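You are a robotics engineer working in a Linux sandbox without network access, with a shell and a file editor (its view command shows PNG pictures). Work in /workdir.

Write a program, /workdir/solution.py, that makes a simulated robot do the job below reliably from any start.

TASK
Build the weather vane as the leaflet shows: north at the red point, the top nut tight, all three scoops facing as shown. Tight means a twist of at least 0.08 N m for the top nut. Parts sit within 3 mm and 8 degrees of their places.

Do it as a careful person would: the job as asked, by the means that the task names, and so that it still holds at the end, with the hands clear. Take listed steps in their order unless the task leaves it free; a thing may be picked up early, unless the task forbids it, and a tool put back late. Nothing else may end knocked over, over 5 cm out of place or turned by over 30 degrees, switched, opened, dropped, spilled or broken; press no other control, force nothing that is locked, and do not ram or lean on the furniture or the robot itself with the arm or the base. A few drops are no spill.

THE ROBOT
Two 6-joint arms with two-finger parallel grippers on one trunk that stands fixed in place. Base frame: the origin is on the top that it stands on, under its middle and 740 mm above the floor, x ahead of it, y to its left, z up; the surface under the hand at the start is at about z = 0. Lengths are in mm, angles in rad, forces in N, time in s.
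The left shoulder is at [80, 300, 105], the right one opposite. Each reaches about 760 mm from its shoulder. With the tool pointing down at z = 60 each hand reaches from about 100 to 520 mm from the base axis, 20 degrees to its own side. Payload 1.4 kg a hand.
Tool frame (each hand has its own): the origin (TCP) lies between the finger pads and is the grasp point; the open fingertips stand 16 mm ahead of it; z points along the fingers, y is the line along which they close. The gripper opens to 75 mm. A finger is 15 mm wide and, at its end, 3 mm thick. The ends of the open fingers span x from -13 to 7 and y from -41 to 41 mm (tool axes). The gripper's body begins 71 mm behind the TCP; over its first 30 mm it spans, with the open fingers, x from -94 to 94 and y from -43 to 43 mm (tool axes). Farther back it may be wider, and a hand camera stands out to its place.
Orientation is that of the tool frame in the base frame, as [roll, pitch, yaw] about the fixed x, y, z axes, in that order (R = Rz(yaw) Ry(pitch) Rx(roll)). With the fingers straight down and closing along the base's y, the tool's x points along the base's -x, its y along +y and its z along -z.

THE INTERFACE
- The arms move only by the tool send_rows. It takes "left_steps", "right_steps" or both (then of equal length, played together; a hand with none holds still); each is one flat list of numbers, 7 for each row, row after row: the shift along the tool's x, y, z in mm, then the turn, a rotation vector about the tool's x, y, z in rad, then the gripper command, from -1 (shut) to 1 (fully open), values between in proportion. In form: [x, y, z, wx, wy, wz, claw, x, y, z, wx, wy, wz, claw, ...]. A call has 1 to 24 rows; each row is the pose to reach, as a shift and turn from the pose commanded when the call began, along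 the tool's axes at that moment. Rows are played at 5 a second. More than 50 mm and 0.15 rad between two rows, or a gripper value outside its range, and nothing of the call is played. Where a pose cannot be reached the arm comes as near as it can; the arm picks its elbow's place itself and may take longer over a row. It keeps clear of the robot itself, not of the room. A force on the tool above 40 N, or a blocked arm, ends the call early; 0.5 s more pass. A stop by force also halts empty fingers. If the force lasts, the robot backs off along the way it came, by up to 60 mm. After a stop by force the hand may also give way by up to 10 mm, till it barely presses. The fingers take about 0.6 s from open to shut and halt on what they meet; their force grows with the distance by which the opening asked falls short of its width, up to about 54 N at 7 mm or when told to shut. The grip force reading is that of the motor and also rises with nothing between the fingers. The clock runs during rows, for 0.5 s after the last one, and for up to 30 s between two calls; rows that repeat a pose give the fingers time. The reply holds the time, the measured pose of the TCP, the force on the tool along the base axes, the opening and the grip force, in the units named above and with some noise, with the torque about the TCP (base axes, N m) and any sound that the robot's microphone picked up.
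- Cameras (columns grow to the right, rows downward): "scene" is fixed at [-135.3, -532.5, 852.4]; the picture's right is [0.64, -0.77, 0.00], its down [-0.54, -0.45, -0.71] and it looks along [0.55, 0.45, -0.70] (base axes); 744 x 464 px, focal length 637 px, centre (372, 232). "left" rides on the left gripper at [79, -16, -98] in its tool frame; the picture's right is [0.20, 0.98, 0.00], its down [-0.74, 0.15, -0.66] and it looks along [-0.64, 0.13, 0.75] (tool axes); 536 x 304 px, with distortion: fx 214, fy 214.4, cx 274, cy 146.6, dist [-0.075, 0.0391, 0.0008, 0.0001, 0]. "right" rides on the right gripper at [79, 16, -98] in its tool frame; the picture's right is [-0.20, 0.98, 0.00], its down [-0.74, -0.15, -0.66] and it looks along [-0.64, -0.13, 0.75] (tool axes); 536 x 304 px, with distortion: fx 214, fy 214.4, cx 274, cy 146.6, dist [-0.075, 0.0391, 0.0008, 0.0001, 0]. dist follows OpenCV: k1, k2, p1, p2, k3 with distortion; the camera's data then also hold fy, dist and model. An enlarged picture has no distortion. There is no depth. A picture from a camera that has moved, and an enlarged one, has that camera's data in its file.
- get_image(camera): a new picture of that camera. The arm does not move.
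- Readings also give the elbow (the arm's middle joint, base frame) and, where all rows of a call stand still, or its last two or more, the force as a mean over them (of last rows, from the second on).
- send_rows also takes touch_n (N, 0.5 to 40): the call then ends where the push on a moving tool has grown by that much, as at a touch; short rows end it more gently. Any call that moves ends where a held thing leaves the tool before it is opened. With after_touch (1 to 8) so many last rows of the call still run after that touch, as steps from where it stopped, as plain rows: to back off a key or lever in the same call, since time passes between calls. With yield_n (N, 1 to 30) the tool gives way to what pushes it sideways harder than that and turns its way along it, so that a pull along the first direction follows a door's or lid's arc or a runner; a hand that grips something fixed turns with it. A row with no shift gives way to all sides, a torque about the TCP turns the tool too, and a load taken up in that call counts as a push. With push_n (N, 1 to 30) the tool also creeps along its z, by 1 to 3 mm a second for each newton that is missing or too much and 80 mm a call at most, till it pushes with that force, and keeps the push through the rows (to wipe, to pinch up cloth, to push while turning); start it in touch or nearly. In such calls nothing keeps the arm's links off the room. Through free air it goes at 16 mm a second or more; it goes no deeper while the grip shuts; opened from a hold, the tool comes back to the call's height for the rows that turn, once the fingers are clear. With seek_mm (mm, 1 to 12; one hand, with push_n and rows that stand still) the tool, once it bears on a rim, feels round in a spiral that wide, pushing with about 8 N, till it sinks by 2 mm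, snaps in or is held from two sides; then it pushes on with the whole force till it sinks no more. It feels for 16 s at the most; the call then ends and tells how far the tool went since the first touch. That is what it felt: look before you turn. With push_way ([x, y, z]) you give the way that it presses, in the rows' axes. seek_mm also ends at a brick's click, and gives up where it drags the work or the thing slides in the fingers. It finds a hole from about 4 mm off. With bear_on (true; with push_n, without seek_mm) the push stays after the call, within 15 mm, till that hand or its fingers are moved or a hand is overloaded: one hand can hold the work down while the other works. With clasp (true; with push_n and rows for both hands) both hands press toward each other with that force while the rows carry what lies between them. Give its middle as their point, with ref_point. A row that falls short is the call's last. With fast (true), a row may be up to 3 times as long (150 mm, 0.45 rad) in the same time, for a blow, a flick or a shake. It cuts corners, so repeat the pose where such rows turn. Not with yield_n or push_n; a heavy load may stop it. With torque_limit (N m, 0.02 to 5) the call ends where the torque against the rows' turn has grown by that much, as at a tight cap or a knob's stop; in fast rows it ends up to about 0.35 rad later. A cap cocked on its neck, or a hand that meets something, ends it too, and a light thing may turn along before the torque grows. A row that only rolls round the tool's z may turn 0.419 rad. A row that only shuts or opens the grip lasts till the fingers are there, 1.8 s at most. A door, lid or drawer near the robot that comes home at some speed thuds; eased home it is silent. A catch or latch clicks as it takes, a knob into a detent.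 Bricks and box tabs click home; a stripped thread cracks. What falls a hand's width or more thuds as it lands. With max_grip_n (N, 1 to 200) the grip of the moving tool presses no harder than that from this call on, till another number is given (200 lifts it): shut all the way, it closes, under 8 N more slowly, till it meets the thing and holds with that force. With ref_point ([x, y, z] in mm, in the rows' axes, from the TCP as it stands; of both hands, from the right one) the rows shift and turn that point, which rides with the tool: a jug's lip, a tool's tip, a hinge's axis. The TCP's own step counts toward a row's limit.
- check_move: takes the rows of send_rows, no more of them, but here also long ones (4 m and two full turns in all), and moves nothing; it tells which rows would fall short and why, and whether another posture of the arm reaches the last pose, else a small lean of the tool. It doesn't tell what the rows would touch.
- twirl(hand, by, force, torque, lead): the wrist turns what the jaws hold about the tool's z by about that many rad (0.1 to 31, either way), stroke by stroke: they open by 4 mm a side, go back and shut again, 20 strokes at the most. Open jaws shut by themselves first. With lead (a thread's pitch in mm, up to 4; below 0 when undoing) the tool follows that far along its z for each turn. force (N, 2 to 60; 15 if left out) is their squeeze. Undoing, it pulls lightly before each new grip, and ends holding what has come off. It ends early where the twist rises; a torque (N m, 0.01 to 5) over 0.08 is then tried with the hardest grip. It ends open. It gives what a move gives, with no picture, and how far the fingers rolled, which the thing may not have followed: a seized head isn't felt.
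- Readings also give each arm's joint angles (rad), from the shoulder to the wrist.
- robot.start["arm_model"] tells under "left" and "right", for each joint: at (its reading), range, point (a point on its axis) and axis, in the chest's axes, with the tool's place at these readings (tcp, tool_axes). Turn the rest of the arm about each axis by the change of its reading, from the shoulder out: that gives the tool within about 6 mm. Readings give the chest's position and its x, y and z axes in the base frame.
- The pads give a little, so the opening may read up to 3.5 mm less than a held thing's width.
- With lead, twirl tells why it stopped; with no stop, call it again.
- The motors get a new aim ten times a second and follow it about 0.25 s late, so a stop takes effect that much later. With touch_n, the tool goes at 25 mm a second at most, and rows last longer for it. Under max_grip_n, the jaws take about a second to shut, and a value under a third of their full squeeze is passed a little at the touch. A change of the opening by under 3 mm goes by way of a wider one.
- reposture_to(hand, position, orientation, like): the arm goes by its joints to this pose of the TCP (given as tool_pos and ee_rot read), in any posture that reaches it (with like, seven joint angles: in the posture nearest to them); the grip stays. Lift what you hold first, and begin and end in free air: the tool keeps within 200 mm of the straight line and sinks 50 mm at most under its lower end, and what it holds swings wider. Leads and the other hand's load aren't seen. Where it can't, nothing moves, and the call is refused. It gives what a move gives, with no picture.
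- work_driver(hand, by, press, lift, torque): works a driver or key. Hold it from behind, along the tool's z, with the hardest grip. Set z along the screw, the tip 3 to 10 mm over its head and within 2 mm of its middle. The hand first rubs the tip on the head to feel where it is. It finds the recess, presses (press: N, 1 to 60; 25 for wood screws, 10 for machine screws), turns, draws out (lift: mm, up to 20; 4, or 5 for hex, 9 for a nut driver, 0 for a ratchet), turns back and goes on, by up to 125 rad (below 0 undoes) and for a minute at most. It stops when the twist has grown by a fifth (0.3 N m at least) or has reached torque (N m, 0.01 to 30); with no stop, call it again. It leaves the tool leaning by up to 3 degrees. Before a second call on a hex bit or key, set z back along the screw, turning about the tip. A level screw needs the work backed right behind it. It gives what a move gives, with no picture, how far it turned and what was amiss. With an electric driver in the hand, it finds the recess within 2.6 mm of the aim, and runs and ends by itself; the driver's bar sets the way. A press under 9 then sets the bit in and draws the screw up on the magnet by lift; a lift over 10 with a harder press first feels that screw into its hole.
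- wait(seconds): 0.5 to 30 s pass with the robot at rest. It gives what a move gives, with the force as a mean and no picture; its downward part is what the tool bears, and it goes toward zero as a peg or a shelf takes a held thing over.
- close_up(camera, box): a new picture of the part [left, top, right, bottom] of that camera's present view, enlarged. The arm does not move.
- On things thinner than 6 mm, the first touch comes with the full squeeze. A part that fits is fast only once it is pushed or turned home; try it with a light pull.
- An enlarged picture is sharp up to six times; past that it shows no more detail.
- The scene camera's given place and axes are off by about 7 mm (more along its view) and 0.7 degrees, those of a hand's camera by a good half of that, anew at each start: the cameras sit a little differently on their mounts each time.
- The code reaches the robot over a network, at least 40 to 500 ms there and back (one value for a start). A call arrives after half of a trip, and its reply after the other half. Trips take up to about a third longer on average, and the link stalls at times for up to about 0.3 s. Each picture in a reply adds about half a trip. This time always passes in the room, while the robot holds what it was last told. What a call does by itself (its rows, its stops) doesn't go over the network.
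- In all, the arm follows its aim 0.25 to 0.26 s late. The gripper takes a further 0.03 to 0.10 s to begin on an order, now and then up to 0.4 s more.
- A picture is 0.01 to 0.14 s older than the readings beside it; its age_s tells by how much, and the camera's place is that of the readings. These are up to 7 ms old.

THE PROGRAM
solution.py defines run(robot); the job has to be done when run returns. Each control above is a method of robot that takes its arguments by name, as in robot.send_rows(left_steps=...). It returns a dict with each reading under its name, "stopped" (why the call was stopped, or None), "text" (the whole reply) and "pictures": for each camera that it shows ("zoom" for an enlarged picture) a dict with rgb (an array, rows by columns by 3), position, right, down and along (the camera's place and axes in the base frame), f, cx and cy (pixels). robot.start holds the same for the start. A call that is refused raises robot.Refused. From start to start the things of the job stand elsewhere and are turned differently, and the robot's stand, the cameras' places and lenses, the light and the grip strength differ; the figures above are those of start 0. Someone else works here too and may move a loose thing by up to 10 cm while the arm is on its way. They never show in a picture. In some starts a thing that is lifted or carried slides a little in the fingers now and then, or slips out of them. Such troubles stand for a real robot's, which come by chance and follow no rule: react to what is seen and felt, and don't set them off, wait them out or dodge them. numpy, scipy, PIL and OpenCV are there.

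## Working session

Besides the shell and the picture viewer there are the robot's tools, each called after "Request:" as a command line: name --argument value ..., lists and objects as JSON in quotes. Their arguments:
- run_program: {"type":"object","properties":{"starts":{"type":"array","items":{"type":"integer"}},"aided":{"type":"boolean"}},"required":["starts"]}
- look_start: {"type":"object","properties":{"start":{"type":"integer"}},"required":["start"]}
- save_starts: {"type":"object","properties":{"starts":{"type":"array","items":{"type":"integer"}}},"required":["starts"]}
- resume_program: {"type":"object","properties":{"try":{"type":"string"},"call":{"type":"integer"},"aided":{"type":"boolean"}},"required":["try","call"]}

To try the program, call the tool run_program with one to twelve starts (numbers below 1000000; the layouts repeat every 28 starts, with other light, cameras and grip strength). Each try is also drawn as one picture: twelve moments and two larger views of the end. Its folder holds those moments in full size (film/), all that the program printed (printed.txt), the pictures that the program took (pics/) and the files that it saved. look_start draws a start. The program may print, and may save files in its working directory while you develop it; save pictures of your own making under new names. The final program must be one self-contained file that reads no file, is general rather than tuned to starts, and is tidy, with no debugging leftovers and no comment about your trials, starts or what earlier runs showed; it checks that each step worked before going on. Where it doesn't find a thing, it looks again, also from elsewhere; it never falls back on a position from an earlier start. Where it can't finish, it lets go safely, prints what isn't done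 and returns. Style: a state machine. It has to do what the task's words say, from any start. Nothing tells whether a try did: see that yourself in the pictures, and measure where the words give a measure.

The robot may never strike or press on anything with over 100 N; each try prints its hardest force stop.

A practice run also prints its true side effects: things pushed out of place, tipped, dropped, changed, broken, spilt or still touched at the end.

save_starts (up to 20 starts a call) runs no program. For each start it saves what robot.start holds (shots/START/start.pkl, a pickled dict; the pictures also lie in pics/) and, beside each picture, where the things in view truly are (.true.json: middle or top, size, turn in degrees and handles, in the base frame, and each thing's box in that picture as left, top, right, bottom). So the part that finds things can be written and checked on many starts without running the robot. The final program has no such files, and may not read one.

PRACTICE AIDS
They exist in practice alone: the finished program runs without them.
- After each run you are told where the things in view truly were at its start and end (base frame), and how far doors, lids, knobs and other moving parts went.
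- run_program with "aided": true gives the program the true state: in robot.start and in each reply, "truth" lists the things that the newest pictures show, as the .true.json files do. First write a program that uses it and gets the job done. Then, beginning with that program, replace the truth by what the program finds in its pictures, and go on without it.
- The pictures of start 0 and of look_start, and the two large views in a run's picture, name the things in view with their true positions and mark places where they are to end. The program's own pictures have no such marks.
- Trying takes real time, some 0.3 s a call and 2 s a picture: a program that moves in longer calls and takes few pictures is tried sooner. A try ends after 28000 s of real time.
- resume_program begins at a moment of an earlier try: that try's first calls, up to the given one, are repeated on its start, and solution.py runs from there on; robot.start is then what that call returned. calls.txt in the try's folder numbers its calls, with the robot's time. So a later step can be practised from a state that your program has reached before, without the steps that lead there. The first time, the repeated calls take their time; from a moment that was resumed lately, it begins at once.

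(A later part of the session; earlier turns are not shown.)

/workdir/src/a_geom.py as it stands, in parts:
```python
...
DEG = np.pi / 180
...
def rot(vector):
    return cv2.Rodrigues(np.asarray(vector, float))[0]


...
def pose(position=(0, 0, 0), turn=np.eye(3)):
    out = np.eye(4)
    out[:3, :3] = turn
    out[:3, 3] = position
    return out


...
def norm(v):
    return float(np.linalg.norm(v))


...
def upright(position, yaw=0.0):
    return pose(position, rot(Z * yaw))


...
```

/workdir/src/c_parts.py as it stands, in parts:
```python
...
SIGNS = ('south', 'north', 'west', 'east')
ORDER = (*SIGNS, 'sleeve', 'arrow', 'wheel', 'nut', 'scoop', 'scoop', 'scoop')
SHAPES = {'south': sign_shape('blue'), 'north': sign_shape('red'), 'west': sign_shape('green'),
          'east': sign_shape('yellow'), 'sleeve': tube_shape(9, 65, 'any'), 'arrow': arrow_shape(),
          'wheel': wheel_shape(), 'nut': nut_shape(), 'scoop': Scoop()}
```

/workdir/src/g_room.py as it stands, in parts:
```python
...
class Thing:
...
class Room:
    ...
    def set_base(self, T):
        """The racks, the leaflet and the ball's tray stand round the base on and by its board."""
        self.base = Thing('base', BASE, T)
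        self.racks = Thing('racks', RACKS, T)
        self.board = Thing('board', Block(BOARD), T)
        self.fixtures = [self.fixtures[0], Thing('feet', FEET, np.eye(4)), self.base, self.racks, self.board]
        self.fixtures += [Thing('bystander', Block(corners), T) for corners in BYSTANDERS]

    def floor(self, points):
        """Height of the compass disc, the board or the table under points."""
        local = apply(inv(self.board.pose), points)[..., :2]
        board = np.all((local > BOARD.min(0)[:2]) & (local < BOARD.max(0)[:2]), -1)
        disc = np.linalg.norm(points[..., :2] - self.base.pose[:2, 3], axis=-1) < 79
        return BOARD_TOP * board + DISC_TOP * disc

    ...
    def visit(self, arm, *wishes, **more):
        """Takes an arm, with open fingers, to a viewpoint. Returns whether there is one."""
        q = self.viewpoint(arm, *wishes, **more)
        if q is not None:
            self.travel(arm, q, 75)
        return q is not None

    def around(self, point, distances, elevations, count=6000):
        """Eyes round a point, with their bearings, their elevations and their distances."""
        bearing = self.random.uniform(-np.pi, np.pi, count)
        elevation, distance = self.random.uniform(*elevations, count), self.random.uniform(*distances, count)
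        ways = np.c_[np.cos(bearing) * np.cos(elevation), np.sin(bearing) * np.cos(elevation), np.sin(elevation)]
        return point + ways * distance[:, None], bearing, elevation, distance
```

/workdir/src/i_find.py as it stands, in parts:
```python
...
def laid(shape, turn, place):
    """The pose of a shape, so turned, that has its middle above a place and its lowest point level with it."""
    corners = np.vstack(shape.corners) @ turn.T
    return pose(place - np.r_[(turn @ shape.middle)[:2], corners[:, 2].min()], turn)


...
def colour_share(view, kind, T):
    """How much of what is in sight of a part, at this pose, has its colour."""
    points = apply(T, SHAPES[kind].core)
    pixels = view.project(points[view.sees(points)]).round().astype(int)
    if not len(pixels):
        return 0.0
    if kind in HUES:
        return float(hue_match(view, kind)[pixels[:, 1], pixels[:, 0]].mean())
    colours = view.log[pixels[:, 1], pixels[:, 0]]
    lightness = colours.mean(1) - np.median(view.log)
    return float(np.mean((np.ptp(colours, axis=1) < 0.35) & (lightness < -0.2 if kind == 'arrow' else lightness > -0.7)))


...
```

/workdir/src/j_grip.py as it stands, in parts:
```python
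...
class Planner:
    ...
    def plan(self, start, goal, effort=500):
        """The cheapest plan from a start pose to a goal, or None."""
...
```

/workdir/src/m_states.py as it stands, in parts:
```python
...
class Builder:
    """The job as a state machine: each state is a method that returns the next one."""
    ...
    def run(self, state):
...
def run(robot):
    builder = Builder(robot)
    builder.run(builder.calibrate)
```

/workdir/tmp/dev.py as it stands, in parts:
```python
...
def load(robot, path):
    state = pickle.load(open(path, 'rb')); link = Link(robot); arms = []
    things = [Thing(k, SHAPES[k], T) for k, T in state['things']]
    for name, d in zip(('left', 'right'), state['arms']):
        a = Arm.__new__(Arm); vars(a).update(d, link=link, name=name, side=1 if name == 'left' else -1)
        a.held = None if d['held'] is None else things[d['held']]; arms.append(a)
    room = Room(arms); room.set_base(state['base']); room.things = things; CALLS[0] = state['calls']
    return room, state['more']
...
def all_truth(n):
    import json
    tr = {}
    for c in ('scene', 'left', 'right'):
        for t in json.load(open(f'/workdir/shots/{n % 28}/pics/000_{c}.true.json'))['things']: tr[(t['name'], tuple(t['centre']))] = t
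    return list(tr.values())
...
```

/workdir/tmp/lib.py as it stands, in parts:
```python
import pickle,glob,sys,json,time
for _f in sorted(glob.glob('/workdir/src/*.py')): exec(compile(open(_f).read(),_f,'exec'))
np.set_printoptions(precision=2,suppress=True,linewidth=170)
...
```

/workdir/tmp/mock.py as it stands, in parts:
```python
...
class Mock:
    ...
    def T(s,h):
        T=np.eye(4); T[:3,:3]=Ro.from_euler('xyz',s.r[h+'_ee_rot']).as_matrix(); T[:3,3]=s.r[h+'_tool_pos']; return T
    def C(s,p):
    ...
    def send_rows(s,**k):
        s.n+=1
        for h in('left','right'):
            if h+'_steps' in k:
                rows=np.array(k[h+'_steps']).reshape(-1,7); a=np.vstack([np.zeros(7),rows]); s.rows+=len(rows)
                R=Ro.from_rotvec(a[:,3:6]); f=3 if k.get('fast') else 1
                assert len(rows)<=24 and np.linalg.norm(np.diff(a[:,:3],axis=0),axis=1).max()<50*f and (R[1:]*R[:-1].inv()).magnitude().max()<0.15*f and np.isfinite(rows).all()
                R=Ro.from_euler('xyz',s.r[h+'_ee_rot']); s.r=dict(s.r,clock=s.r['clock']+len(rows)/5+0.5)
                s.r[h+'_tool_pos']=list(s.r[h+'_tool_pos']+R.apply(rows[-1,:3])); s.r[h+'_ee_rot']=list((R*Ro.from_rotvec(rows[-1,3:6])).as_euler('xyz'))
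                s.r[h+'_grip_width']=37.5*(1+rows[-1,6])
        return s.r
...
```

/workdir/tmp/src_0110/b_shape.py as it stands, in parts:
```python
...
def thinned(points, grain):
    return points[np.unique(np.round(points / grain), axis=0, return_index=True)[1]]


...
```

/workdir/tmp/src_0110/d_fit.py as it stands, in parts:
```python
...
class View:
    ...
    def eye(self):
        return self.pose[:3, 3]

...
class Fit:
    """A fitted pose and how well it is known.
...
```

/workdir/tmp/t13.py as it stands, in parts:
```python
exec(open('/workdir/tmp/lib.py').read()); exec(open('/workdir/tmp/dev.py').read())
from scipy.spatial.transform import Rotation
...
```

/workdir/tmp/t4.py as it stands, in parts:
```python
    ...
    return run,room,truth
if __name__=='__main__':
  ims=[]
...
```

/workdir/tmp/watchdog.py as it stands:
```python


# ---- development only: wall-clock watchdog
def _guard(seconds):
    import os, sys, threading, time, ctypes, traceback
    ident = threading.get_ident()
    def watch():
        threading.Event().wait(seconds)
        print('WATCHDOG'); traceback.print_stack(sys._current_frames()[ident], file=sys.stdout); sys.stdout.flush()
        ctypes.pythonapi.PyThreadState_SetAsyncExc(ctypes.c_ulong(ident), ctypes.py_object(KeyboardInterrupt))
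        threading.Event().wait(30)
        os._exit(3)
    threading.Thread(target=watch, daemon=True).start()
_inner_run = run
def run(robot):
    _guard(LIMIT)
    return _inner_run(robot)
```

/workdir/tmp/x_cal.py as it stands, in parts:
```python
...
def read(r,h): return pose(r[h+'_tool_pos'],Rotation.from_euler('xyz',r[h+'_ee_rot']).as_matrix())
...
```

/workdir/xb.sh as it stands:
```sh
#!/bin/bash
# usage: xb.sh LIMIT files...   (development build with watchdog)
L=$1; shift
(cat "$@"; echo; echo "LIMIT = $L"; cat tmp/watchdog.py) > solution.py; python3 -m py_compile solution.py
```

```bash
    if found.score < 0.36 or found.share < 0.25 or colour_share(view, thing.kind, found.pose) < 0.5:
        return None
    if thing.kind == 'arrow':
        thing.pose = seat
    return found


def visit_fitted(room, thing, attempt):
    """Takes an arm to a fresh view of a part on the vane. Returns the arm, or None."""
    arms = sorted(room.arms, key=lambda a: norm(thing.centre[:2] - [60, 300 * a.side]))
    for arm in arms[::-1] if attempt % 2 else arms:
        eyes, _, elevation, distance = room.around(thing.centre, (170, 340), (12 * DEG, 55 * DEG))
        facing = np.abs(unit(eyes - thing.centre) @ thing.pose[:3, 0]) * (thing.kind in SIGNS)
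        costs = distance / 300 + np.abs(elevation - 30 * DEG) - 0.6 * facing + room.random.uniform(0, 0.4, len(eyes))
        if room.visit(arm, thinned(thing.corners, 10), eyes, costs, subject=[thing]):
            return arm
    return None
E
cat > src/l_hand.py <<'E'


# ---------------------------------------------------------------- handling the parts

GRIP_FORCES = {**dict.fromkeys((*SIGNS, 'scoop'), 30), **dict.fromkeys(STACK, 22)}


def approach(room, arm, tool, opening):
    """Brings the open hand to where it starts straight for a pose."""
    q = arm.joints(backed_by(tool, (0, BACK_OFF)))
    room.make_way(arm, q, arm.load(opening))
    room.travel(arm, q[1], opening)


def grasp(arm, thing, plan):
    """Moves the open fingers round a part and shuts them on it."""
    tool = thing.pose @ plan.grip
    arm.glide(backed_by(tool, [25])[0], 20)
    arm.glide(tool, 8, 1)
    arm.settle(tool, 1.2)
    arm.set_jaws(0, 2, max_grip_n=GRIP_FORCES[thing.kind])
    report(arm, 'shut')
    width = arm.reading('grip_width')
    if arm.empty or not plan.width - 5 < width < plan.width + 2.5:
        raise Setback(f'the fingers have missed the {thing.kind}')
    offset = difference(inv(tool) @ arm.tool, np.eye(4)) * [1, 0, 1, 0, 1, 0]
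    arm.held, arm.grip = thing, inv(plan.grip @ nudged(np.eye(4), offset))


def lift(room, arm):
    """Raises the held part out of whatever it stands in or on."""
    part = arm.tool @ arm.grip
    local = apply(inv(room.base.pose), part[:3, 3])
    on_mast = arm.held.kind in STACK and norm(local[:2]) < 8
    height = max(MAST_TOP + 10 - local[2], 0) if on_mast else 20
    way = part[:3, 2] if part[2, 2] > 0.96 and not on_mast else Z
    arm.glide(shifted(arm.tool, height * way), 5, 1)


def let_go(arm, spare=9):
    arm.set_jaws(min(arm.reading('grip_width') + 1.5 + spare, 75), 1)
    arm.held = None


def withdraw(room, arm):
    """Draws the empty hand away from what it is close to."""
    start, load, obstacles = arm.aimed, arm.load(), room.obstacles(arm)
    ways = [(way, length) for length in (35, 20) for way in (-start[:3, 2], unit(Z - start[:3, 2]), Z)]

    def merit(choice):
        q = arm.joints(np.array([shifted(start, choice[0] * choice[1] * share) for share in (0.3, 0.6, 1)]))
        return min(room.clearance(arm, q, load, obstacles, 10).min(), 1) + choice[1] / 30 if slack(q).min() > 0.01 else -np.inf

    way, length = max(ways, key=lambda choice: round(merit(choice), 1))
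    if merit((way, length)) > -np.inf:
        arm.glide(shifted(start, way * length), 10, 1)


class Guide:
    """Leads the foot of a held part about its seat, while the springs of the arm's joints press it gently."""

    def __init__(self, arm, seat, foot=np.eye(4)):
        self.arm, self.seat, self.hold = arm, seat @ foot, arm.grip @ foot
        self.state = np.r_[difference(inv(self.seat) @ arm.aimed @ self.hold, np.eye(4)), np.zeros(3)]

    @property
    def height(self):
        return (inv(self.seat) @ self.arm.tool @ self.hold)[2, 3]

    @staticmethod
    def stage(rows, height, down=0.0, shift=(0, 0), push=(0, 0), turn=(0, 0, 0)):
        """Where the foot is to be after some rows, and the forces with which it is to press; in the seat's frame."""
        return rows, np.r_[shift, height, turn, push, -down]

    def go(self, *stages, rest=2):
        """Plays stages. Returns how far the foot then stands above where it was sent."""
        rows = []
        for count, end in stages:
            for state in np.linspace(self.state, end, count + 1)[1:]:
                foot = self.seat @ pose(state[:3], rot(state[3:6]))
                rows.append(self.arm.pressing(foot @ inv(self.hold), foot[:3, 3], self.seat[:3, :3] @ state[6:]))
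            self.state = end
        stopped = self.arm.play(rows, rest)
        report(self.arm, 'guide %s h=%.1f' % (self.state[[2, 8]], self.height), self.seat @ inv(self.hold) @ self.arm.grip)
        if stopped:
            raise Setback(f'the {self.arm.name} arm was held up ({stopped})')
        return self.height - self.state[2]

    def sink(self, height, down, *stages, give=2.2):
        """Plays stages that end at a height; if the foot hangs, it is rubbed round. Returns whether it gets there."""
        if self.go(*stages) < give:
            return True
        rounds = [self.stage(1, height + 1, down, push=force * np.array([np.cos(angle), np.sin(angle)]))
                  for angle, force in zip(np.arange(20) * 0.65, np.linspace(0.8, 2.4, 20))]
        return self.go(*rounds, self.stage(2, height, down)) < give

    def relax(self):
        self.go(self.stage(3, max(self.height, 0), turn=self.state[3:6]), rest=1)


def thread_on(arm, seat, top):
    """Lowers a part over the tip of the mast, which stands top above its seat. Returns whether it gets home."""
    guide, stage = Guide(arm, seat), Guide.stage
    if not (guide.sink(top - 4, 0.8, stage(5, top - 2), stage(3, top - 4, 0.8))
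            and guide.sink(top - 15, 1.0, stage(5, top - 12, 0.5), stage(4, top - 15, 1.0))):
        return False
    for height in np.linspace(top - 15, 2, int(top / 45) + 2)[1:]:
        if not guide.sink(height, 0.5, stage(12, height, 0.5), give=4):
            return False
    guide.go(stage(4, 0, 2))
    guide.relax()
    return True


# How a tab or stem is set into its socket: its foot, how deep it goes, by how much it is tilted and set
# aside along x and y, how far its lowest corner then dips, and how hard it is swept across.
Plug = collections.namedtuple('Plug', 'foot depth tilts offsets dip sweep')
SIGN_PLUG = Plug(np.eye(4), SOCKET_TOP - DISC_TOP, np.array([7, 5]) * DEG, np.array([1.6, 2.2]), 0.0, 1.2)
SCOOP_PLUG = Plug(pose((STEM_BACK, 0, STEM_END)), WHEEL_SOCKET_TOP - WHEEL_SOCKET_FLOOR, np.array([18, 9]) * DEG,
                  np.array([2.4, 2.2]), 1.0, 1.6)


def tilt_of(plug, way):
    return np.cross(Z, np.r_[plug.tilts * way, 0])


def tilt_ways(room, arm, seat, plug):
    """The ways to which the held part can be tilted over its socket, the easiest first."""
    ways = [np.array(way) for way in itertools.product((1, -1), repeat=2)]
    tools = np.array([seat @ plug.foot @ pose((plug.depth - 1) * Z, rot(tilt_of(plug, way))) @ inv(arm.grip @ plug.foot)
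                      for way in ways])
    q = arm.joints(tools)
    good = slack(q) > 0.04
    gaps = room.clearance(arm, q[good], hand_balls(arm.side, arm.reading('grip_width')), room.obstacles(arm), 12)
    merits = np.minimum(slack(q[good]), 0.3) * 30 + gaps
    return [np.array(ways)[good][i] for i in np.argsort(-merits) if gaps[i] > 0.5] or [np.zeros(2)]


def plug_in(arm, seat, plug, way):
    """Dips one corner of the tilted foot into the socket, sweeps it to the far wall, rights it and lets it sink."""
    guide, stage = Guide(arm, seat, plug.foot), Guide.stage
    top, tilt, aside, push = plug.depth - plug.dip, tilt_of(plug, way), -way * plug.offsets, way * plug.sweep
    lag = guide.go(stage(5, plug.depth + 4, 0, aside, turn=tilt), stage(5, top + 0.3, 2.5, aside, turn=tilt),
                   stage(8, top - 0.5, 2.5, push=push, turn=tilt), stage(5, top - 2.5, 3, push=0.7 * push, turn=tilt / 2),
                   stage(5, top - 5, 3, push=0.25 * push))
    if lag > 2.2 or not guide.sink(0, 3, stage(6, 0, 3)):
        return False
    guide.go(stage(3, 0, 5))
    guide.relax()
    return True


def lay_down(arm, seat):
    guide = Guide(arm, seat)
    guide.go(Guide.stage(6, 4), Guide.stage(4, 0, 1))
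    guide.relax()


# ---------------------------------------------------------------- the nut

STROKE_STEP, ROW_TURN, NUT_TRAVEL, TIGHT_RISE = 5 * DEG, 0.13, 6.0, 0.12


def turning_room(room, arm, seat, grip, count):
    """The postures of a hand that turns the nut clockwise step by step, and which of them it can take."""
    q = arm.joints(np.array([seat @ spin(-STROKE_STEP * step) @ grip for step in range(count)]))
    free = comfort(q) > 0.03
    free[free] = room.clearance(arm, q[free], hand_balls(arm.side, 40), room.obstacles(but=[room.part('nut')]), 10) > 2
    return q, free


def start_nut(room, arm, seat):
    """Sets the nut on the tip of the mast and gives it a first turn. Returns whether it took."""
    guide, stage, top = Guide(arm, seat), Guide.stage, MAST_TOP - STACK['nut']
    if not guide.sink(top - 3.5, 2.5, stage(5, top - 2, 1), stage(4, top - 3.5, 2.5), give=1.6):
        return False
    _, free = turning_room(room, arm, shifted(seat, NUT_TRAVEL * Z), inv(arm.grip), 20)
    span = max(np.argmin(np.r_[free, False]) - 1, 0) * STROKE_STEP
    guide.go(stage(int(span / ROW_TURN) + 1, guide.height - 0.3, 2.5, turn=-span * Z))
    guide.relax()
    return True


def plan_strokes(room, seat):
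    """The arm and grip with the longest stroke: arm, grip, the nut's pose at its start, its span, its postures."""
    choices = []
    for arm, lean in itertools.product(room.arms, (25, 35, 45, 55)):
        grip = leaning(11 * Z, 0, lean * DEG) @ pose((3, 0, -6))
        q, free = turning_room(room, arm, seat, grip, 110)
        for first in np.nonzero(free)[0]:
            steps = min(np.argmin(np.r_[free[first:], False]) - 1, 26)
            start = seat @ spin(-STROKE_STEP * first)
            if steps > 5 and comfort(arm.joints(backed_by(start @ grip, (BACK_OFF,))))[0] > 0:
                postures = q[first:first + steps + 1]
                merit = steps + 10 * comfort(postures).min() - abs(lean - 38) / 10
                choices.append((merit, arm, grip, start, steps * STROKE_STEP, postures))
    if not choices:
        raise Setback('no hand can turn the nut')
    return max(choices, key=lambda choice: choice[0])[1:]


def tighten_nut(room):
    """Turns the nut down stroke by stroke, until it holds against the fingers twice running."""
    nut, stage = room.part('nut'), Guide.stage
    seat = room.base.pose @ pose(STACK['nut'] * Z)
    height = float(np.clip(nut.pose[2, 3] - seat[2, 3], 0, NUT_TRAVEL))
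    arm, grip, start, span, postures = plan_strokes(room, shifted(seat, 3 * Z))
    room.make_way(arm, postures, arm.load(40))
    start, rows, firm = shifted(start, -3 * Z), int(span / ROW_TURN) + 1, 0
    tool = shifted(start, height * Z) @ grip
    approach(room, arm, tool, 40)
    arm.glide(backed_by(tool, [25])[0], 20)
    arm.glide(tool, 8, 1)
    arm.grip = inv(grip)
    guide = Guide(arm, start)
    guide.go(stage(rows, height, turn=-span * Z))
    idle = arm.reading('wrist_torque')[2]
    for _ in range(int((NUT_TRAVEL + 2.5) * 2 * np.pi / span)):
        guide.go(stage(rows, height), rest=0)
        arm.set_jaws(0, 1, max_grip_n=GRIP_FORCES['nut'])
        if abs(arm.reading('grip_width') - 25) > 3:
            raise Setback('the fingers have missed the nut')
        height = max(height - span / (2 * np.pi), 0)
        guide.go(stage(rows, height, 1, turn=-span * Z))
        firm = firm + 1 if arm.reading('wrist_torque')[2] - idle > TIGHT_RISE else 0
        note('stroke', round(height, 1), 'torque', arm.reading('wrist_torque')[2], 'idle', idle)
        guide.go(stage(1, height, turn=-(span - 2 * DEG) * Z), rest=0)
        arm.set_jaws(40)
        nut.pose = shifted(seat, height * Z)
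        if firm == 2:
            break
    withdraw(room, arm)
    if firm < 2:
        raise Setback('the nut does not come tight')
    nut.pose = seat


# ---------------------------------------------------------------- turning the wheel

def plan_push(room, turn):
    """Postures in which shut fingertips come down beside a socket, push the wheel round and rise again; or None."""
    wheel, rotor, way = room.part('wheel'), room.rotor(), np.sign(turn)
    turns = np.r_[np.zeros(4), np.linspace(0, turn, int(abs(turn) / 0.12) + 2), np.full(3, turn)]
    behind = np.r_[np.full(4, 14.0), np.zeros(len(turns) - 7), np.full(3, 9.0)] + 11.5
    heights = np.r_[50, 32, 15, np.zeros(len(turns) - 5), 20, 45] + 6.5
    moves, best = np.array([room.about_mast(-turn) for turn in turns]), (1.5, None, None)
    for arm, socket, lean, veer in itertools.product(room.arms, range(3), (20, 35, 50), (-30, 0, 30)):
        angles = socket * 2 * np.pi / 3 + turns - way * behind / 62
        tips = apply(wheel.pose, np.c_[62 * np.cos(angles), 62 * np.sin(angles), heights])
        heading = azimuth(tips.mean(0) - [60, 300 * arm.side, 0]) + veer * DEG
        q = arm.joints(np.array([leaning(tip, heading, lean * DEG) @ pose((-3, 0, -14)) for tip in tips]))
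        if comfort(q).min() > 0.03:
            load = hand_balls(arm.side, 0)
            gap = room.clearance(arm, q, load, room.obstacles(but=rotor), 12).min() + 4
            centres, radii = arm.balls(q, load[load[:, 2] < -2])
            centres = centres @ moves[:, :3, :3].transpose(0, 2, 1) + moves[:, None, :3, 3]
            gap = min(gap, room.gaps(centres, radii, rotor[:1], 12).min() + 5, room.gaps(centres, radii, rotor[1:], 12).min() - 2)
            best = max(best, (gap + 5 * min(comfort(q).min(), 0.3), arm, q), key=lambda choice: choice[0])
    return best[1:] if best[1] else None


def turn_wheel(room, turn):
    """Pushes the wheel round by this angle, or by as much of it as a hand can."""
    other_way = turn - np.sign(turn) * 2 * np.pi
    for angle in (turn, turn / 2, other_way, other_way / 2, turn / 3, other_way / 4):
        push = plan_push(room, angle)
        if push:
            arm, q = push
            room.make_way(arm, q, arm.load(0))
            room.travel(arm, q[0], 0)
            arm.follow(q[1:4], 10)
            arm.follow(q[4:-3], 5, 2)
            turn_rotor(room, angle)
            arm.follow(q[-3:], 10)
            return
    raise Setback('no hand can turn the wheel')
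E
cat > src/m_states.py <<'E'


# ---------------------------------------------------------------- the job

class Builder:
    """The job as a state machine: each state is a method that returns the next one."""

    MOST_STATES, MOST_SETBACKS, MOST_SETBACKS_A_PART = 500, 30, 9

    def __init__(self, robot):
        link = Link(robot)
        self.robot, self.room = robot, Room([Arm(link, 'left'), Arm(link, 'right')])
        self.calibrated = self.tight = False
        self.thing = self.plan = None
        self.relaying, self.fit_tries, self.wheel_turns = False, 0, 0
        self.unreviewed, self.setbacks = None, collections.Counter()

    def run(self, state):
        for _ in range(self.MOST_STATES):
            try:
                checkpoint(self, state)
                state = state()
            except (Setback, self.robot.Refused) as trouble:
                print(f'Setback: {trouble}.')
                self.setbacks[self.thing] += 1
                if self.setbacks[self.thing] > self.MOST_SETBACKS_A_PART or self.setbacks.total() > self.MOST_SETBACKS:
                    break
                state = self.recover
            if state is None:
                break
        self.finish()

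    def calibrate(self):
        """Finds the base, and learns by it how the arms differ from their readings."""
        if self.room.base is None:
            find_base(self.room)
        for arm in self.room.arms:
            learn_arm(self.room, arm)
            self.room.park(arm)
        self.calibrated = True
        return self.survey

    def survey(self):
        survey(self.room, self.room.things, False)
        return self.choose

    def choose(self):
        """Takes up the next step of the leaflet; after the last, every part is looked at once more."""
        room = self.room
        if room.part('nut').fitted and not self.tight:
            self.thing = room.part('nut')
            return self.tighten
        todo = [thing for thing in room.things if not thing.fitted]
        if todo:
            alike = [thing for thing in todo if thing.kind == todo[0].kind]
            self.thing, self.wheel_turns = min(alike, key=lambda t: (self.setbacks[t], t.pose is None)), 0
            self.unreviewed = None
            if self.thing.kind == 'scoop':
                find_wheel(room)
            return self.locate
        if self.unreviewed is None:
            self.unreviewed = room.things[::-1]
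        if not self.unreviewed:
            return None
        self.thing = self.unreviewed[0]
        return self.check

    def locate(self):
        """Looks at the part from close by, and searches for it if it is not where it was."""
        room, thing = self.room, self.thing
        for fallen in (None, thing.last is not None, True):
            if fallen is not None:
                survey(room, [thing], fallen, thing.last)
            if thing.pose is not None and inspect(room, thing):
                return self.prepare
        raise Setback(f'the {thing.kind} is not found')

    def prepare(self):
        """Chooses a hand and a grip; if none takes the part to its place, one that lays it down handier."""
        room, thing = self.room, self.thing
        planner, goal = Planner(room, thing), goal_of(room, thing.kind, 0.6 + 1.5 * self.wheel_turns)
        self.plan, self.relaying = planner.plan(thing.pose, goal), False
        if self.plan is None:
            self.plan, self.relaying = plan_relay(room, thing, planner, goal), True
        if self.plan is None:
            raise Setback(f'no grip is found for the {thing.kind}')
        note('plan', thing.kind, self.plan.arm.name, 'cost %.1f lean %.0f' % (self.plan.cost, angle_between(self.plan.grip[:3, 2], -Z) / DEG), 'turn', self.plan.turn / DEG, 'relay', self.relaying)
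        return self.turn if self.plan.turn else self.take

    def turn(self):
        """Brings a free socket of the wheel round to where the hand can serve it."""
        self.wheel_turns += 1
        if self.wheel_turns > 4:
            raise Setback('the wheel does not come round')
        turn_wheel(self.room, self.plan.turn)
        find_wheel(self.room)
        return self.prepare

    def take(self):
        room, thing, plan = self.room, self.thing, self.plan
        approach(room, plan.arm, thing.pose @ plan.grip, plan.width + plan.spare)
        seen = look_at(room, plan.arm, thing)
        if seen is None or norm(apply(seen, thing.shape.middle) - thing.centre) > 6:
            raise Setback(f'the {thing.kind} is not where it was')
        thing.pose = seen
        grasp(plan.arm, thing, plan)
        lift(room, plan.arm)
        self.fit_tries = 0
        return self.carry

    def carry(self):
        """Sees how the part lies in the hand and takes it to above its place, if it can go there so."""
        room, thing, arm = self.room, self.thing, self.plan.arm
        seen = fit_held(room, arm, [arm.look(apply(arm.tool @ arm.grip, np.vstack(thing.shape.corners)), 20)])
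        if self.relaying or self.fit_tries > 3 or not seen:
            return self.put_down
        plan = Planner(room, thing).plan_held(arm, goal_of(room, thing.kind))
        if plan is None:
            return self.put_down
        self.plan = plan
        self.go_above()
        return self.fit

    def go_above(self):
        arm, plan = self.plan.arm, self.plan
        q = arm.joints(raised_by(plan.seat @ inv(arm.grip), (plan.rise, plan.rise / 2, 0)))
        self.room.make_way(arm, q, arm.load())
        self.room.travel(arm, q[0])
        return q

    def put_down(self):
        """Lays the held part on a free spot, to take it anew."""
        room, thing, arm = self.room, self.thing, self.plan.arm
        planner, places = Planner(room, thing), resting_places(room, thing)
        if self.relaying:
            places = Goal([self.plan.seat, *places.poses], places.rise, np.r_[-5, places.costs])
        plan = planner.plan_held(arm, places) or planner.plan_held(arm, any_way_down(room, arm, places))
        if plan is None:
            raise Setback(f'the {thing.kind} cannot be laid down')
        self.plan, self.relaying = plan, True
        self.go_above()
        lay_down(arm, plan.seat)
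        let_go(arm)
        thing.pose = plan.seat
        thing.last = thing.centre
        withdraw(room, arm)
        return self.locate

    def fit(self):
        """Lines the part up with its place by the cameras of both hands, and sets it there by feel."""
        room, thing, arm = self.room, self.thing, self.plan.arm
        self.fit_tries += 1
        target = room.part('wheel') if thing.kind == 'scoop' else room.base
        plug = SCOOP_PLUG if thing.kind == 'scoop' else SIGN_PLUG if thing.kind in SIGNS else None
        top, foot = (plug.depth, plug.foot) if plug else (MAST_TOP - STACK[thing.kind], np.eye(4))
        place, seat = inv(target.pose) @ self.plan.seat, self.plan.seat
        mouth = shifted(seat @ foot, top * Z)
        postures = arm.joints(raised_by(seat @ inv(arm.grip), (self.plan.rise, top / 2, 0)))
        lookers = side_view(room, arm, postures, apply(mouth, box(16, 16, (-12, 25))))
        points = apply(mouth, box(24, 24, (-50, 40)) if thing.kind in STACK else box(44, 44, (-16, 50)))
        for height in (top + 4, None):
            measure(room, arm, lookers, target, points)
            seat = target.pose @ place
            if height:
                arm.glide(shifted(seat, height * Z) @ inv(arm.grip), 4, 2)
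        if plug:
            ways = tilt_ways(room, arm, seat, plug)
            home = plug_in(arm, seat, plug, ways[(self.fit_tries - 1) % len(ways)])
        elif thing.kind == 'nut':
            home, seat = start_nut(room, arm, seat), shifted(seat, NUT_TRAVEL * Z)
        else:
            home = thread_on(arm, seat, top)
        if not home:
            raise Setback(f'the {thing.kind} does not go in')
        let_go(arm)
        thing.pose, thing.fitted = seat, True
        withdraw(room, arm)
        return self.check

    def check(self):
        """Looks whether the part sits at its place; one that does not is taken up again."""
        room, thing, astray = self.room, self.thing, []
        for attempt in range(5):
            arm = room.arms[attempt] if attempt < 2 else visit_fitted(room, thing, attempt)
            found = sight_fitted(room, arm, thing) if arm else None
            if found:
                step = difference(found.pose, thing.pose)
                if norm(step[:3]) < 2.6 and norm(step[3:5]) < 6 * DEG and (thing.kind in STACK or abs(step[5]) < 7 * DEG):
                    self.unreviewed = self.unreviewed and self.unreviewed[1:]
                    return self.choose
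                astray.append(found)
        if thing.kind == 'nut':
            self.tight = False
        thing.last = thing.centre
        if len(astray) < 2:
            thing.pose, thing.fitted = None, False
            raise Setback(f'the {thing.kind} is not seen at its place')
        thing.note(max(astray, key=lambda f: f.score))
        thing.fitted = thing.kind == 'nut'
        raise Setback(f'the {thing.kind} does not sit right')

    def tighten(self):
        tighten_nut(self.room)
        self.tight = True
        return self.check

    def recover(self):
        """Frees the hands after a setback, and goes on from what is still held."""
        room, holder = self.room, None
        for arm in room.arms:
            if arm.held and arm.empty:
                arm.held.last, arm.held.pose = arm.tool[:3, 3], None
                arm.held = None
            if arm.held:
                holder = arm
            elif room.base is not None:
                if arm.opening == 0 and not arm.empty:
                    let_go(arm)
                if room.clearance(arm, arm.q[None], arm.load(), room.obstacles())[0] < 8:
                    withdraw(room, arm)
        if holder:
            self.fit_tries += 0.5 if 0 else 0
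            lift(room, holder)
            return self.carry
        return self.choose if self.calibrated else self.calibrate

    def finish(self):
        """Leaves the hands empty and clear, and tells what is not done."""
        room = self.room
        for arm in room.arms:
            try:
                if arm.held and not arm.empty:
                    self.put_down()
                room.park(arm)
            except (Setback, self.robot.Refused) as trouble:
                print(f'Setback: {trouble}.')
        undone = [thing.kind for thing in room.things if not thing.fitted] + ['tightening the nut'] * (not self.tight)
        print(f'Not done: {", ".join(undone)}.' if undone else 'The weather vane is built.')


def run(robot):
    builder = Builder(robot)
    builder.run(builder.calibrate)
E
python3 - <<'E'
def sub(f,a,b,n=1):
    s=open(f).read(); assert a in s,(f,a); open(f,'w').write(s.replace(a,b) if n==0 else s.replace(a,b,n))
sub('/workdir/src/i_find.py','''

@functools.cache
def turns_of''','''# The ways in which a part is laid down, likewise.
STEADY = {'scoop': [(-75, 0, 360, 30, 0)], 'sleeve': [(0, 0, 360, 45, 0), (180, 0, 360, 45, 0), (90, 0, 360, 30, 1.5)],
          'nut': [(0, 0, 360, 30, 0), (180, 0, 360, 45, 1.5), (90, 0, 360, 45, 2.5)],
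          'arrow': [(0, 0, 360, 20, 0), (180, 0, 360, 30, 1.5)], 'wheel': [(0, 0, 360, 20, 0)],
          **dict.fromkeys(SIGNS, [(90, 0, 360, 30, 0), (-90, 0, 360, 30, 0)])}


@functools.cache
def turns_of''')
sub('/workdir/src/k_work.py','''def plan_relay(''','''def any_way_down(arm, places):
    """The same spots, for a part that is laid down with the hand turned much as it is."""
    part, shape = arm.tool @ arm.grip, arm.held.shape
    corners = [apply(T, np.vstack(shape.corners)) for T in places.poses]
    spots = thinned(np.array([np.r_[apply(T, shape.middle)[:2], c[:, 2].min()] for T, c in zip(places.poses, corners)]), 20)
    turns = [leaning((0, 0, 0), heading * DEG, lean * DEG)[:3, :3] @ arm.grip[:3, :3]
             for heading in range(-90, 91, 30) for lean in (0, 25, 50)]
    return Goal([laid(shape, turn, spot) for spot in spots for turn in turns], places.rise)


def plan_relay(''')
sub('/workdir/src/k_work.py',"    part, shape = arm.tool @ arm.grip, arm.held.shape\n","    shape = arm.held.shape\n")
sub('/workdir/src/m_states.py','any_way_down(room, arm, places)','any_way_down(arm, places)')
sub('/workdir/src/m_states.py','            self.fit_tries += 0.5 if 0 else 0\n','')
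E
cat >> tmp/dev.py <<'E'
import io
def _names():
    g = globals(); d = {('class', k): v for k, v in g.items() if isinstance(v, type) and k in ('Builder', 'Room', 'Arm', 'Link', 'Thing', 'Plan', 'Goal', 'Block', 'Shape', 'Fit', 'Cloud')}
    d.update({('shape', k): v for k, v in SHAPES.items()}); d.update({('obj', k): g[k] for k in ('BASE', 'RACKS', 'TRUNK', 'FEET')}); return d
def checkpoint(b, state):
    ids = {id(v): k for k, v in _names().items()}; ids[id(b.robot)] = 'robot'
    class P(pickle.Pickler):
        def persistent_id(self, o): return ids.get(id(o))
    link = b.room.arms[0].link; link.readings = {k: v for k, v in link.readings.items() if k not in ('pictures', 'truth')}
    os.makedirs('st', exist_ok=True); name = '%04d_%s_%s' % (CALLS[0], state.__name__, b.thing.kind if b.thing else '')
    with open('st/' + name + '.pkl', 'wb') as f: P(f).dump((b, state.__name__, CALLS[0]))
    note('== STATE', name, 't=%.0f cpu=%.0f' % (link.readings['clock'], time.process_time()))
def restore(robot, path):
    names = _names(); names['robot'] = robot
    class U(pickle.Unpickler):
        def persistent_load(self, k): return names[k]
    b, state, CALLS[0] = U(open(path, 'rb')).load()
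    return b, getattr(b, state)
E
cat > tmp/y1.py <<'E'

def truth_of(reply, *names):
    return [(t['centre'], t['yaw'], t['tilt']) for t in reply.get('truth', []) if any(n in t['name'] for n in names)]

def run(robot):
    robot = Counting(robot); room, more = load(robot, '/workdir/runs/016_start0/done_nut.pkl')
    b = Builder.__new__(Builder); b.robot, b.room = robot, room
    b.calibrated = b.tight = True; b.thing = b.plan = None; b.relaying, b.fit_tries, b.wheel_turns = False, 0, 0
    b.unreviewed, b.setbacks = None, collections.Counter()
    print([(t.kind, t.pose[:3, 3]) for t in room.things])
    old = {t.kind: t for t in room.things}
    room.things = [old.get(k) or Thing(k, SHAPES[k]) for k in ORDER]
    for t in room.things: t.fitted = t.kind != 'scoop'
    for t in room.things:
        if t.kind in SIGNS and t.pose is None: t.pose = goal_of(room, t.kind).poses[0]
        if t.kind in STACK: t.pose = pose(goal_of(room, t.kind).poses[0][:3, 3], t.pose[:3, :3])
    for a in room.arms: a.held = None; withdraw(room, a)
    b.MOST_SETBACKS = 4
    b.run(b.survey)
    print(truth_of(robot._r.get_image(camera='scene'), 'scoop', 'wheel'))
E
./xb.sh 1500 src/*.py tmp/dev.py tmp/y1.py; python3 - <<'E'
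import pickle,numpy as np
s=pickle.load(open('/workdir/runs/016_start0/done_nut.pkl','rb')); print(s['calls'],[(k,T[:3,3].round()) for k,T in s['things']],[(a['held'],a['opening']) for a in s['arms']])
E
tail -3 runs/016_start0/calls.txt | cut -c1-200
```

```text
311 [('north', array([466., 248.,  15.])), ('east', array([465., 388.,  15.])), ('south', array([466., 178.,  15.])), ('west', array([466., 318.,  15.])), ('sleeve', array([322.,  -2.,  28.])), ('arrow', array([322.,  -2.,  93.])), ('wheel', array([322.,  -3., 138.])), ('nut', array([322.,  -2., 158.]))] [(None, 38), (None, 75)]
309 568.5 s send_rows
310 568.6 s close_up
311 569.4 s close_up
```

```bash
cd /workdir; cat > tmp/mk.py <<'E'
# kinematic dry run of the state machine: python3 mk.py STATE.pkl   (run inside a scratch folder)
import sys,glob,pickle,time; sys.path[:0]=['/workdir/tmp']
from mock import Mock
for _f in sorted(glob.glob('/workdir/src/*.py'))+['/workdir/tmp/dev.py']: exec(compile(open(_f).read(),_f,'exec'))
show=report=lambda *a,**k:None
LINES=[]
def note(*a): LINES.append(' '.join(map(str,a)))
CUR=['']; SPENT={}; LAST=[time.process_time()]
def checkpoint(b,state):
    SPENT[CUR[0]]=SPENT.get(CUR[0],0)+time.process_time()-LAST[0]; LAST[0]=time.process_time(); CUR[0]=state.__name__; B[0]=b; STROKES[0]=0
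B=[None]; STROKES=[0]
class M(Mock):
    def send_rows(s,**k):
        r=Mock.send_rows(s,**k)
        for h in ('left','right'):
            if h+'_steps' in k:
                r[h+'_wrist_torque']=[0,0,0]
                if k[h+'_steps'][-1]==-1:
                    arm=B[0].room.arms[h=='right']
                    r[h+'_grip_width']=25 if CUR[0]=='tighten' else 0 if CUR[0]=='turn' else B[0].plan.width-1.5
                    if CUR[0]=='tighten': STROKES[0]+=1; r[h+'_wrist_torque']=[0,0,0.2*(STROKES[0]>50)]
        return r
survey=lambda *a,**k:None
def inspect(room,thing):
    centre, size = thing.centre, norm(thing.shape.half)
    for arm in sorted(room.arms, key=lambda a: norm(centre[:2] - [60, 300 * a.side])):
        eyes, _, elevation, distance = room.around(centre, (150 + size / 2, 300), (30 * DEG, 80 * DEG))
        if room.visit(arm, thinned(thing.corners, 12) + 3 * Z, eyes, distance / 200 + np.abs(elevation - 55 * DEG), margin=18, subject=[thing]): break
    return True
look_at=lambda room,arm,thing:thing.pose
fit_held=lambda *a:True
read_wheel=lambda *a:True
anchor=lambda *a:None
sight_fitted=lambda room,arm,thing:Fit(thing.pose,.8)
_sv=side_view
def side_view(*a):
    r=_sv(*a)
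    if len(r)<2: note('NO SIDE VIEW')
    return r
def setup(path):
    m=M(0); st=pickle.load(open(path,'rb'))
    for h,a in zip(('left','right'),st['arms']):
        m.r[h+'_tool_pos']=list(a['aim'][:3,3]); m.r[h+'_ee_rot']=list(Rotation.from_matrix(a['aim'][:3,:3]).as_euler('xyz')); m.r[h+'_grip_width']=a['opening']
        m.M[h]=a['mount']
    m.start=m.r; b=Builder(m); b.room,_=load(m,path); b.calibrated=True
    return m,b
if __name__=='__main__':
  for path in sys.argv[1:]:
    m,b=setup(path); LINES.clear(); SPENT.clear()
    if any(t.pose is None for t in b.room.things): print(path,'incomplete'); continue
    b.run(b.choose)
    print(path,'calls',m.n,'pics',m.pics,'clock %.0f'%m.r['clock'],{k:round(v) for k,v in SPENT.items() if v>2})
    print('; '.join(l.replace('plan ','').replace(' turn 0.0','').replace(' relay False','') for l in LINES if not l.startswith('stroke')))
E
cd tmp/m_start0; timeout 500 python3 ../mk.py /workdir/runs/018_start56/inspected.pkl
```

```text
/workdir/runs/018_start56/inspected.pkl incomplete
```

```bash
cd /workdir; python3 - <<'E'
import pickle,glob
for f in sorted(glob.glob('runs/018_*/')):
    for n in ('surveyed','inspected'):
        s=pickle.load(open(f+n+'.pkl','rb')); print(f,n,s['calls'],[k for k,T in s['things'] if T is None])
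E
```

```text
runs/018_start56/ surveyed 89 []
runs/018_start56/ inspected 111 ['scoop']
runs/018_start57/ surveyed 78 []
runs/018_start57/ inspected 100 ['scoop']
runs/018_start64/ surveyed 56 []
runs/018_start64/ inspected 78 ['sleeve']
runs/018_start68/ surveyed 101 []
runs/018_start68/ inspected 123 ['sleeve', 'scoop']
runs/018_start70/ surveyed 55 []
runs/018_start70/ inspected 77 ['scoop', 'scoop']
runs/018_start78/ surveyed 58 []
runs/018_start78/ inspected 80 []
runs/018_start81/ surveyed 64 []
runs/018_start81/ inspected 86 ['sleeve']
runs/018_start82/ surveyed 56 []
runs/018_start82/ inspected 78 ['sleeve']
```

```bash
cd /workdir; python3 - <<'E'
s=open('tmp/mk.py').read()
i=s.index("if __name__")
s=s[:i]+'''
def layout(n):
    m,b=setup('/workdir/runs/018_start56/cal.pkl'); room=b.room; tr=all_truth(n); rnd=np.random.default_rng(n)
    room.things=[Thing(k,SHAPES[k]) for k in ORDER]
    c=[t for t in tr if 'base' in t['name']][0]['centre']; room.set_base(upright((c[0],c[1],11))); used=[]
    for th in room.things:
        c=[t for t in tr if th.kind in t['name'] and not any(t is u for u in used)]
        if not c:
            th.pose=laid(th.shape,rot(Y*-75*DEG) if th.kind=='scoop' else np.eye(3),np.array([300+50*len(used)%150,-330,11.])); used.append(None); note('GUESS',th.kind); continue
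        t=c[0]; used.append(t); place=np.r_[t['centre'][:2],t['foot_top_z'][0]]
        if th.kind=='scoop':
            th.pose=laid(th.shape,rot(Z*(t['yaw']+90)*DEG)@rot(-Y*t['tilt']*DEG),place)
            if t['tilt']>20: th.pose=laid(th.shape,th.pose[:3,:3],np.r_[place[:2],room.floor(place)])
        elif th.kind=='sleeve' and t['tilt']>45: th.pose=laid(th.shape,rot(Z*t['yaw']*DEG)@rot(Y*np.pi/2),place)
        elif th.kind=='wheel': th.pose=upright(np.r_[place[:2],max(place[2],room.floor(place))],t['yaw']*DEG)
        else: th.pose=laid(th.shape,rot(Z*(t['yaw']*DEG+(np.pi/2 if th.kind in SIGNS else 0))),place)
    return m,b
def summary(tag,m):
    print(tag,'calls',m.n,'clock %.0f'%m.r['clock'],{k:round(v) for k,v in SPENT.items() if v>5})
    print('   ','; '.join(l.replace('plan ','').replace(' turn 0.0','').replace(' relay False','').replace('cost ','').replace('lean ','/').replace('left','L').replace('right','R') for l in LINES if not l.startswith('stroke')),flush=True)
if __name__=='__main__':
  for n in sys.argv[1:]:
    LINES.clear(); SPENT.clear(); m,b=layout(int(n)); b.MOST_SETBACKS_A_PART=2
    b.run(b.choose); summary(n,m)
'''
open('tmp/mk.py','w').write(s)
E
cd tmp/m_start0; timeout 500 python3 ../mk.py 0
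```

```text
The weather vane is built.
0 calls 328 clock 706 {}
    south L 0.3 /20; north L 0.6 /10; west L 0.6 /10; east L 0.5 /20; sleeve L 0.1 /40; arrow R 0.1 /30; wheel R 1.9 /30; nut L 1.8 /20; scoop R 0.3 /75; scoop R 0.9 /75 turn 80.0; scoop R 0.1 /75; scoop R 1.3 /90 turn 110.0; scoop R 0.4 /90
```

```bash
cd /workdir; ./xb.sh 1500 src/*.py tmp/dev.py tmp/y1.py; cd tmp/m_start0; (OMP_NUM_THREADS=1 timeout 1500 nice python3 ../mk.py $(seq 1 27) > ../mk.out 2>&1 &)
```

```text
(no output)
```

Request:
resume_program --try "016_start0" --call 311 --aided true

```text
start 0: the program ran to its end; ended at 855 s after 139 calls; force stops 0; side effects: none; picture: runs/019_start0/film.png
truly, at the start (base frame, mm): north sign middle [465.0, 250.0, 38.0], turned -90.0 degrees; east sign middle [465.0, 390.0, 38.0], turned -90.0 degrees; south sign middle [465.0, 180.0, 38.0], turned -90.0 degrees; west sign middle [465.0, 320.0, 38.0], turned -90.0 degrees; mast sleeve middle [369.0, 196.0, 44.0], turned -12.0 degrees; wind arrow middle [186.0, 103.0, 34.0], turned 103.0 degrees; three-armed wheel middle [553.0, -355.0, 18.0], turned 7.0 degrees; wind scoop middle [317.0, -227.0, 19.0], turned 78.0 degrees; wind scoop middle [361.0, -262.0, 19.0], turned 117.0 degrees; wind scoop middle [402.0, -390.0, 19.0], turned 91.0 degrees; top nut middle [210.0, -149.0, 22.0], turned -34.0 degrees; tennis ball middle [357.0, 515.0, 33.0], turned 96.0 degrees; weather vane leaflet middle [661.0, 218.0, 133.0], turned -88.0 degrees; grey play board middle [360.0, 0.0, 16.0], turned -90.0 degrees; compass base middle [320.0, 0.0, 90.0], turned -90.0 degrees
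truly, at the end (base frame, mm): north sign middle [465.0, 250.0, 38.0], turned -90.0 degrees; east sign middle [465.0, 390.0, 38.0], turned -90.0 degrees; south sign middle [465.0, 180.0, 38.0], turned -90.0 degrees; west sign middle [465.0, 320.0, 38.0], turned -90.0 degrees; mast sleeve middle [320.0, 0.0, 60.0], turned -50.0 degrees; wind arrow middle [320.0, 0.0, 115.0], turned 67.0 degrees; three-armed wheel middle [321.0, -15.0, 148.0], turned -85.0 degrees; wind scoop middle [376.0, 35.0, 171.0], turned 35.0 degrees; wind scoop middle [261.0, 30.0, 171.0], turned 155.0 degrees; wind scoop middle [323.0, -66.0, 171.0], turned -84.0 degrees; top nut middle [320.0, 0.0, 170.0], turned 30.0 degrees; tennis ball middle [357.0, 515.0, 33.0], turned 96.0 degrees; weather vane leaflet middle [661.0, 218.0, 133.0], turned -88.0 degrees
[('north', array([465.91, 248.18,  15.  ])), ('east', array([465.37, 388.18,  15.  ])), ('south', array([466.18, 178.18,  15.  ])), ('west', array([465.64, 318.18,  15.  ])), ('sleeve', array([321.87,  -2.38,  28.  ])), ('arrow', array([321.87,  -2.38,  93.  ])), ('wheel', array([321.83,  -2.6 , 137.54])), ('nut', array([321.87,  -2.38, 158.  ]))]
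The weather vane is built.
[([321.0, -15.0, 148.0], -85.0, 0), ([376.0, 35.0, 171.0], 35.0, 3), ([261.0, 30.0, 171.0], 155.0, 0), ([323.0, -66.0, 171.0], -84.0, 0)]
```

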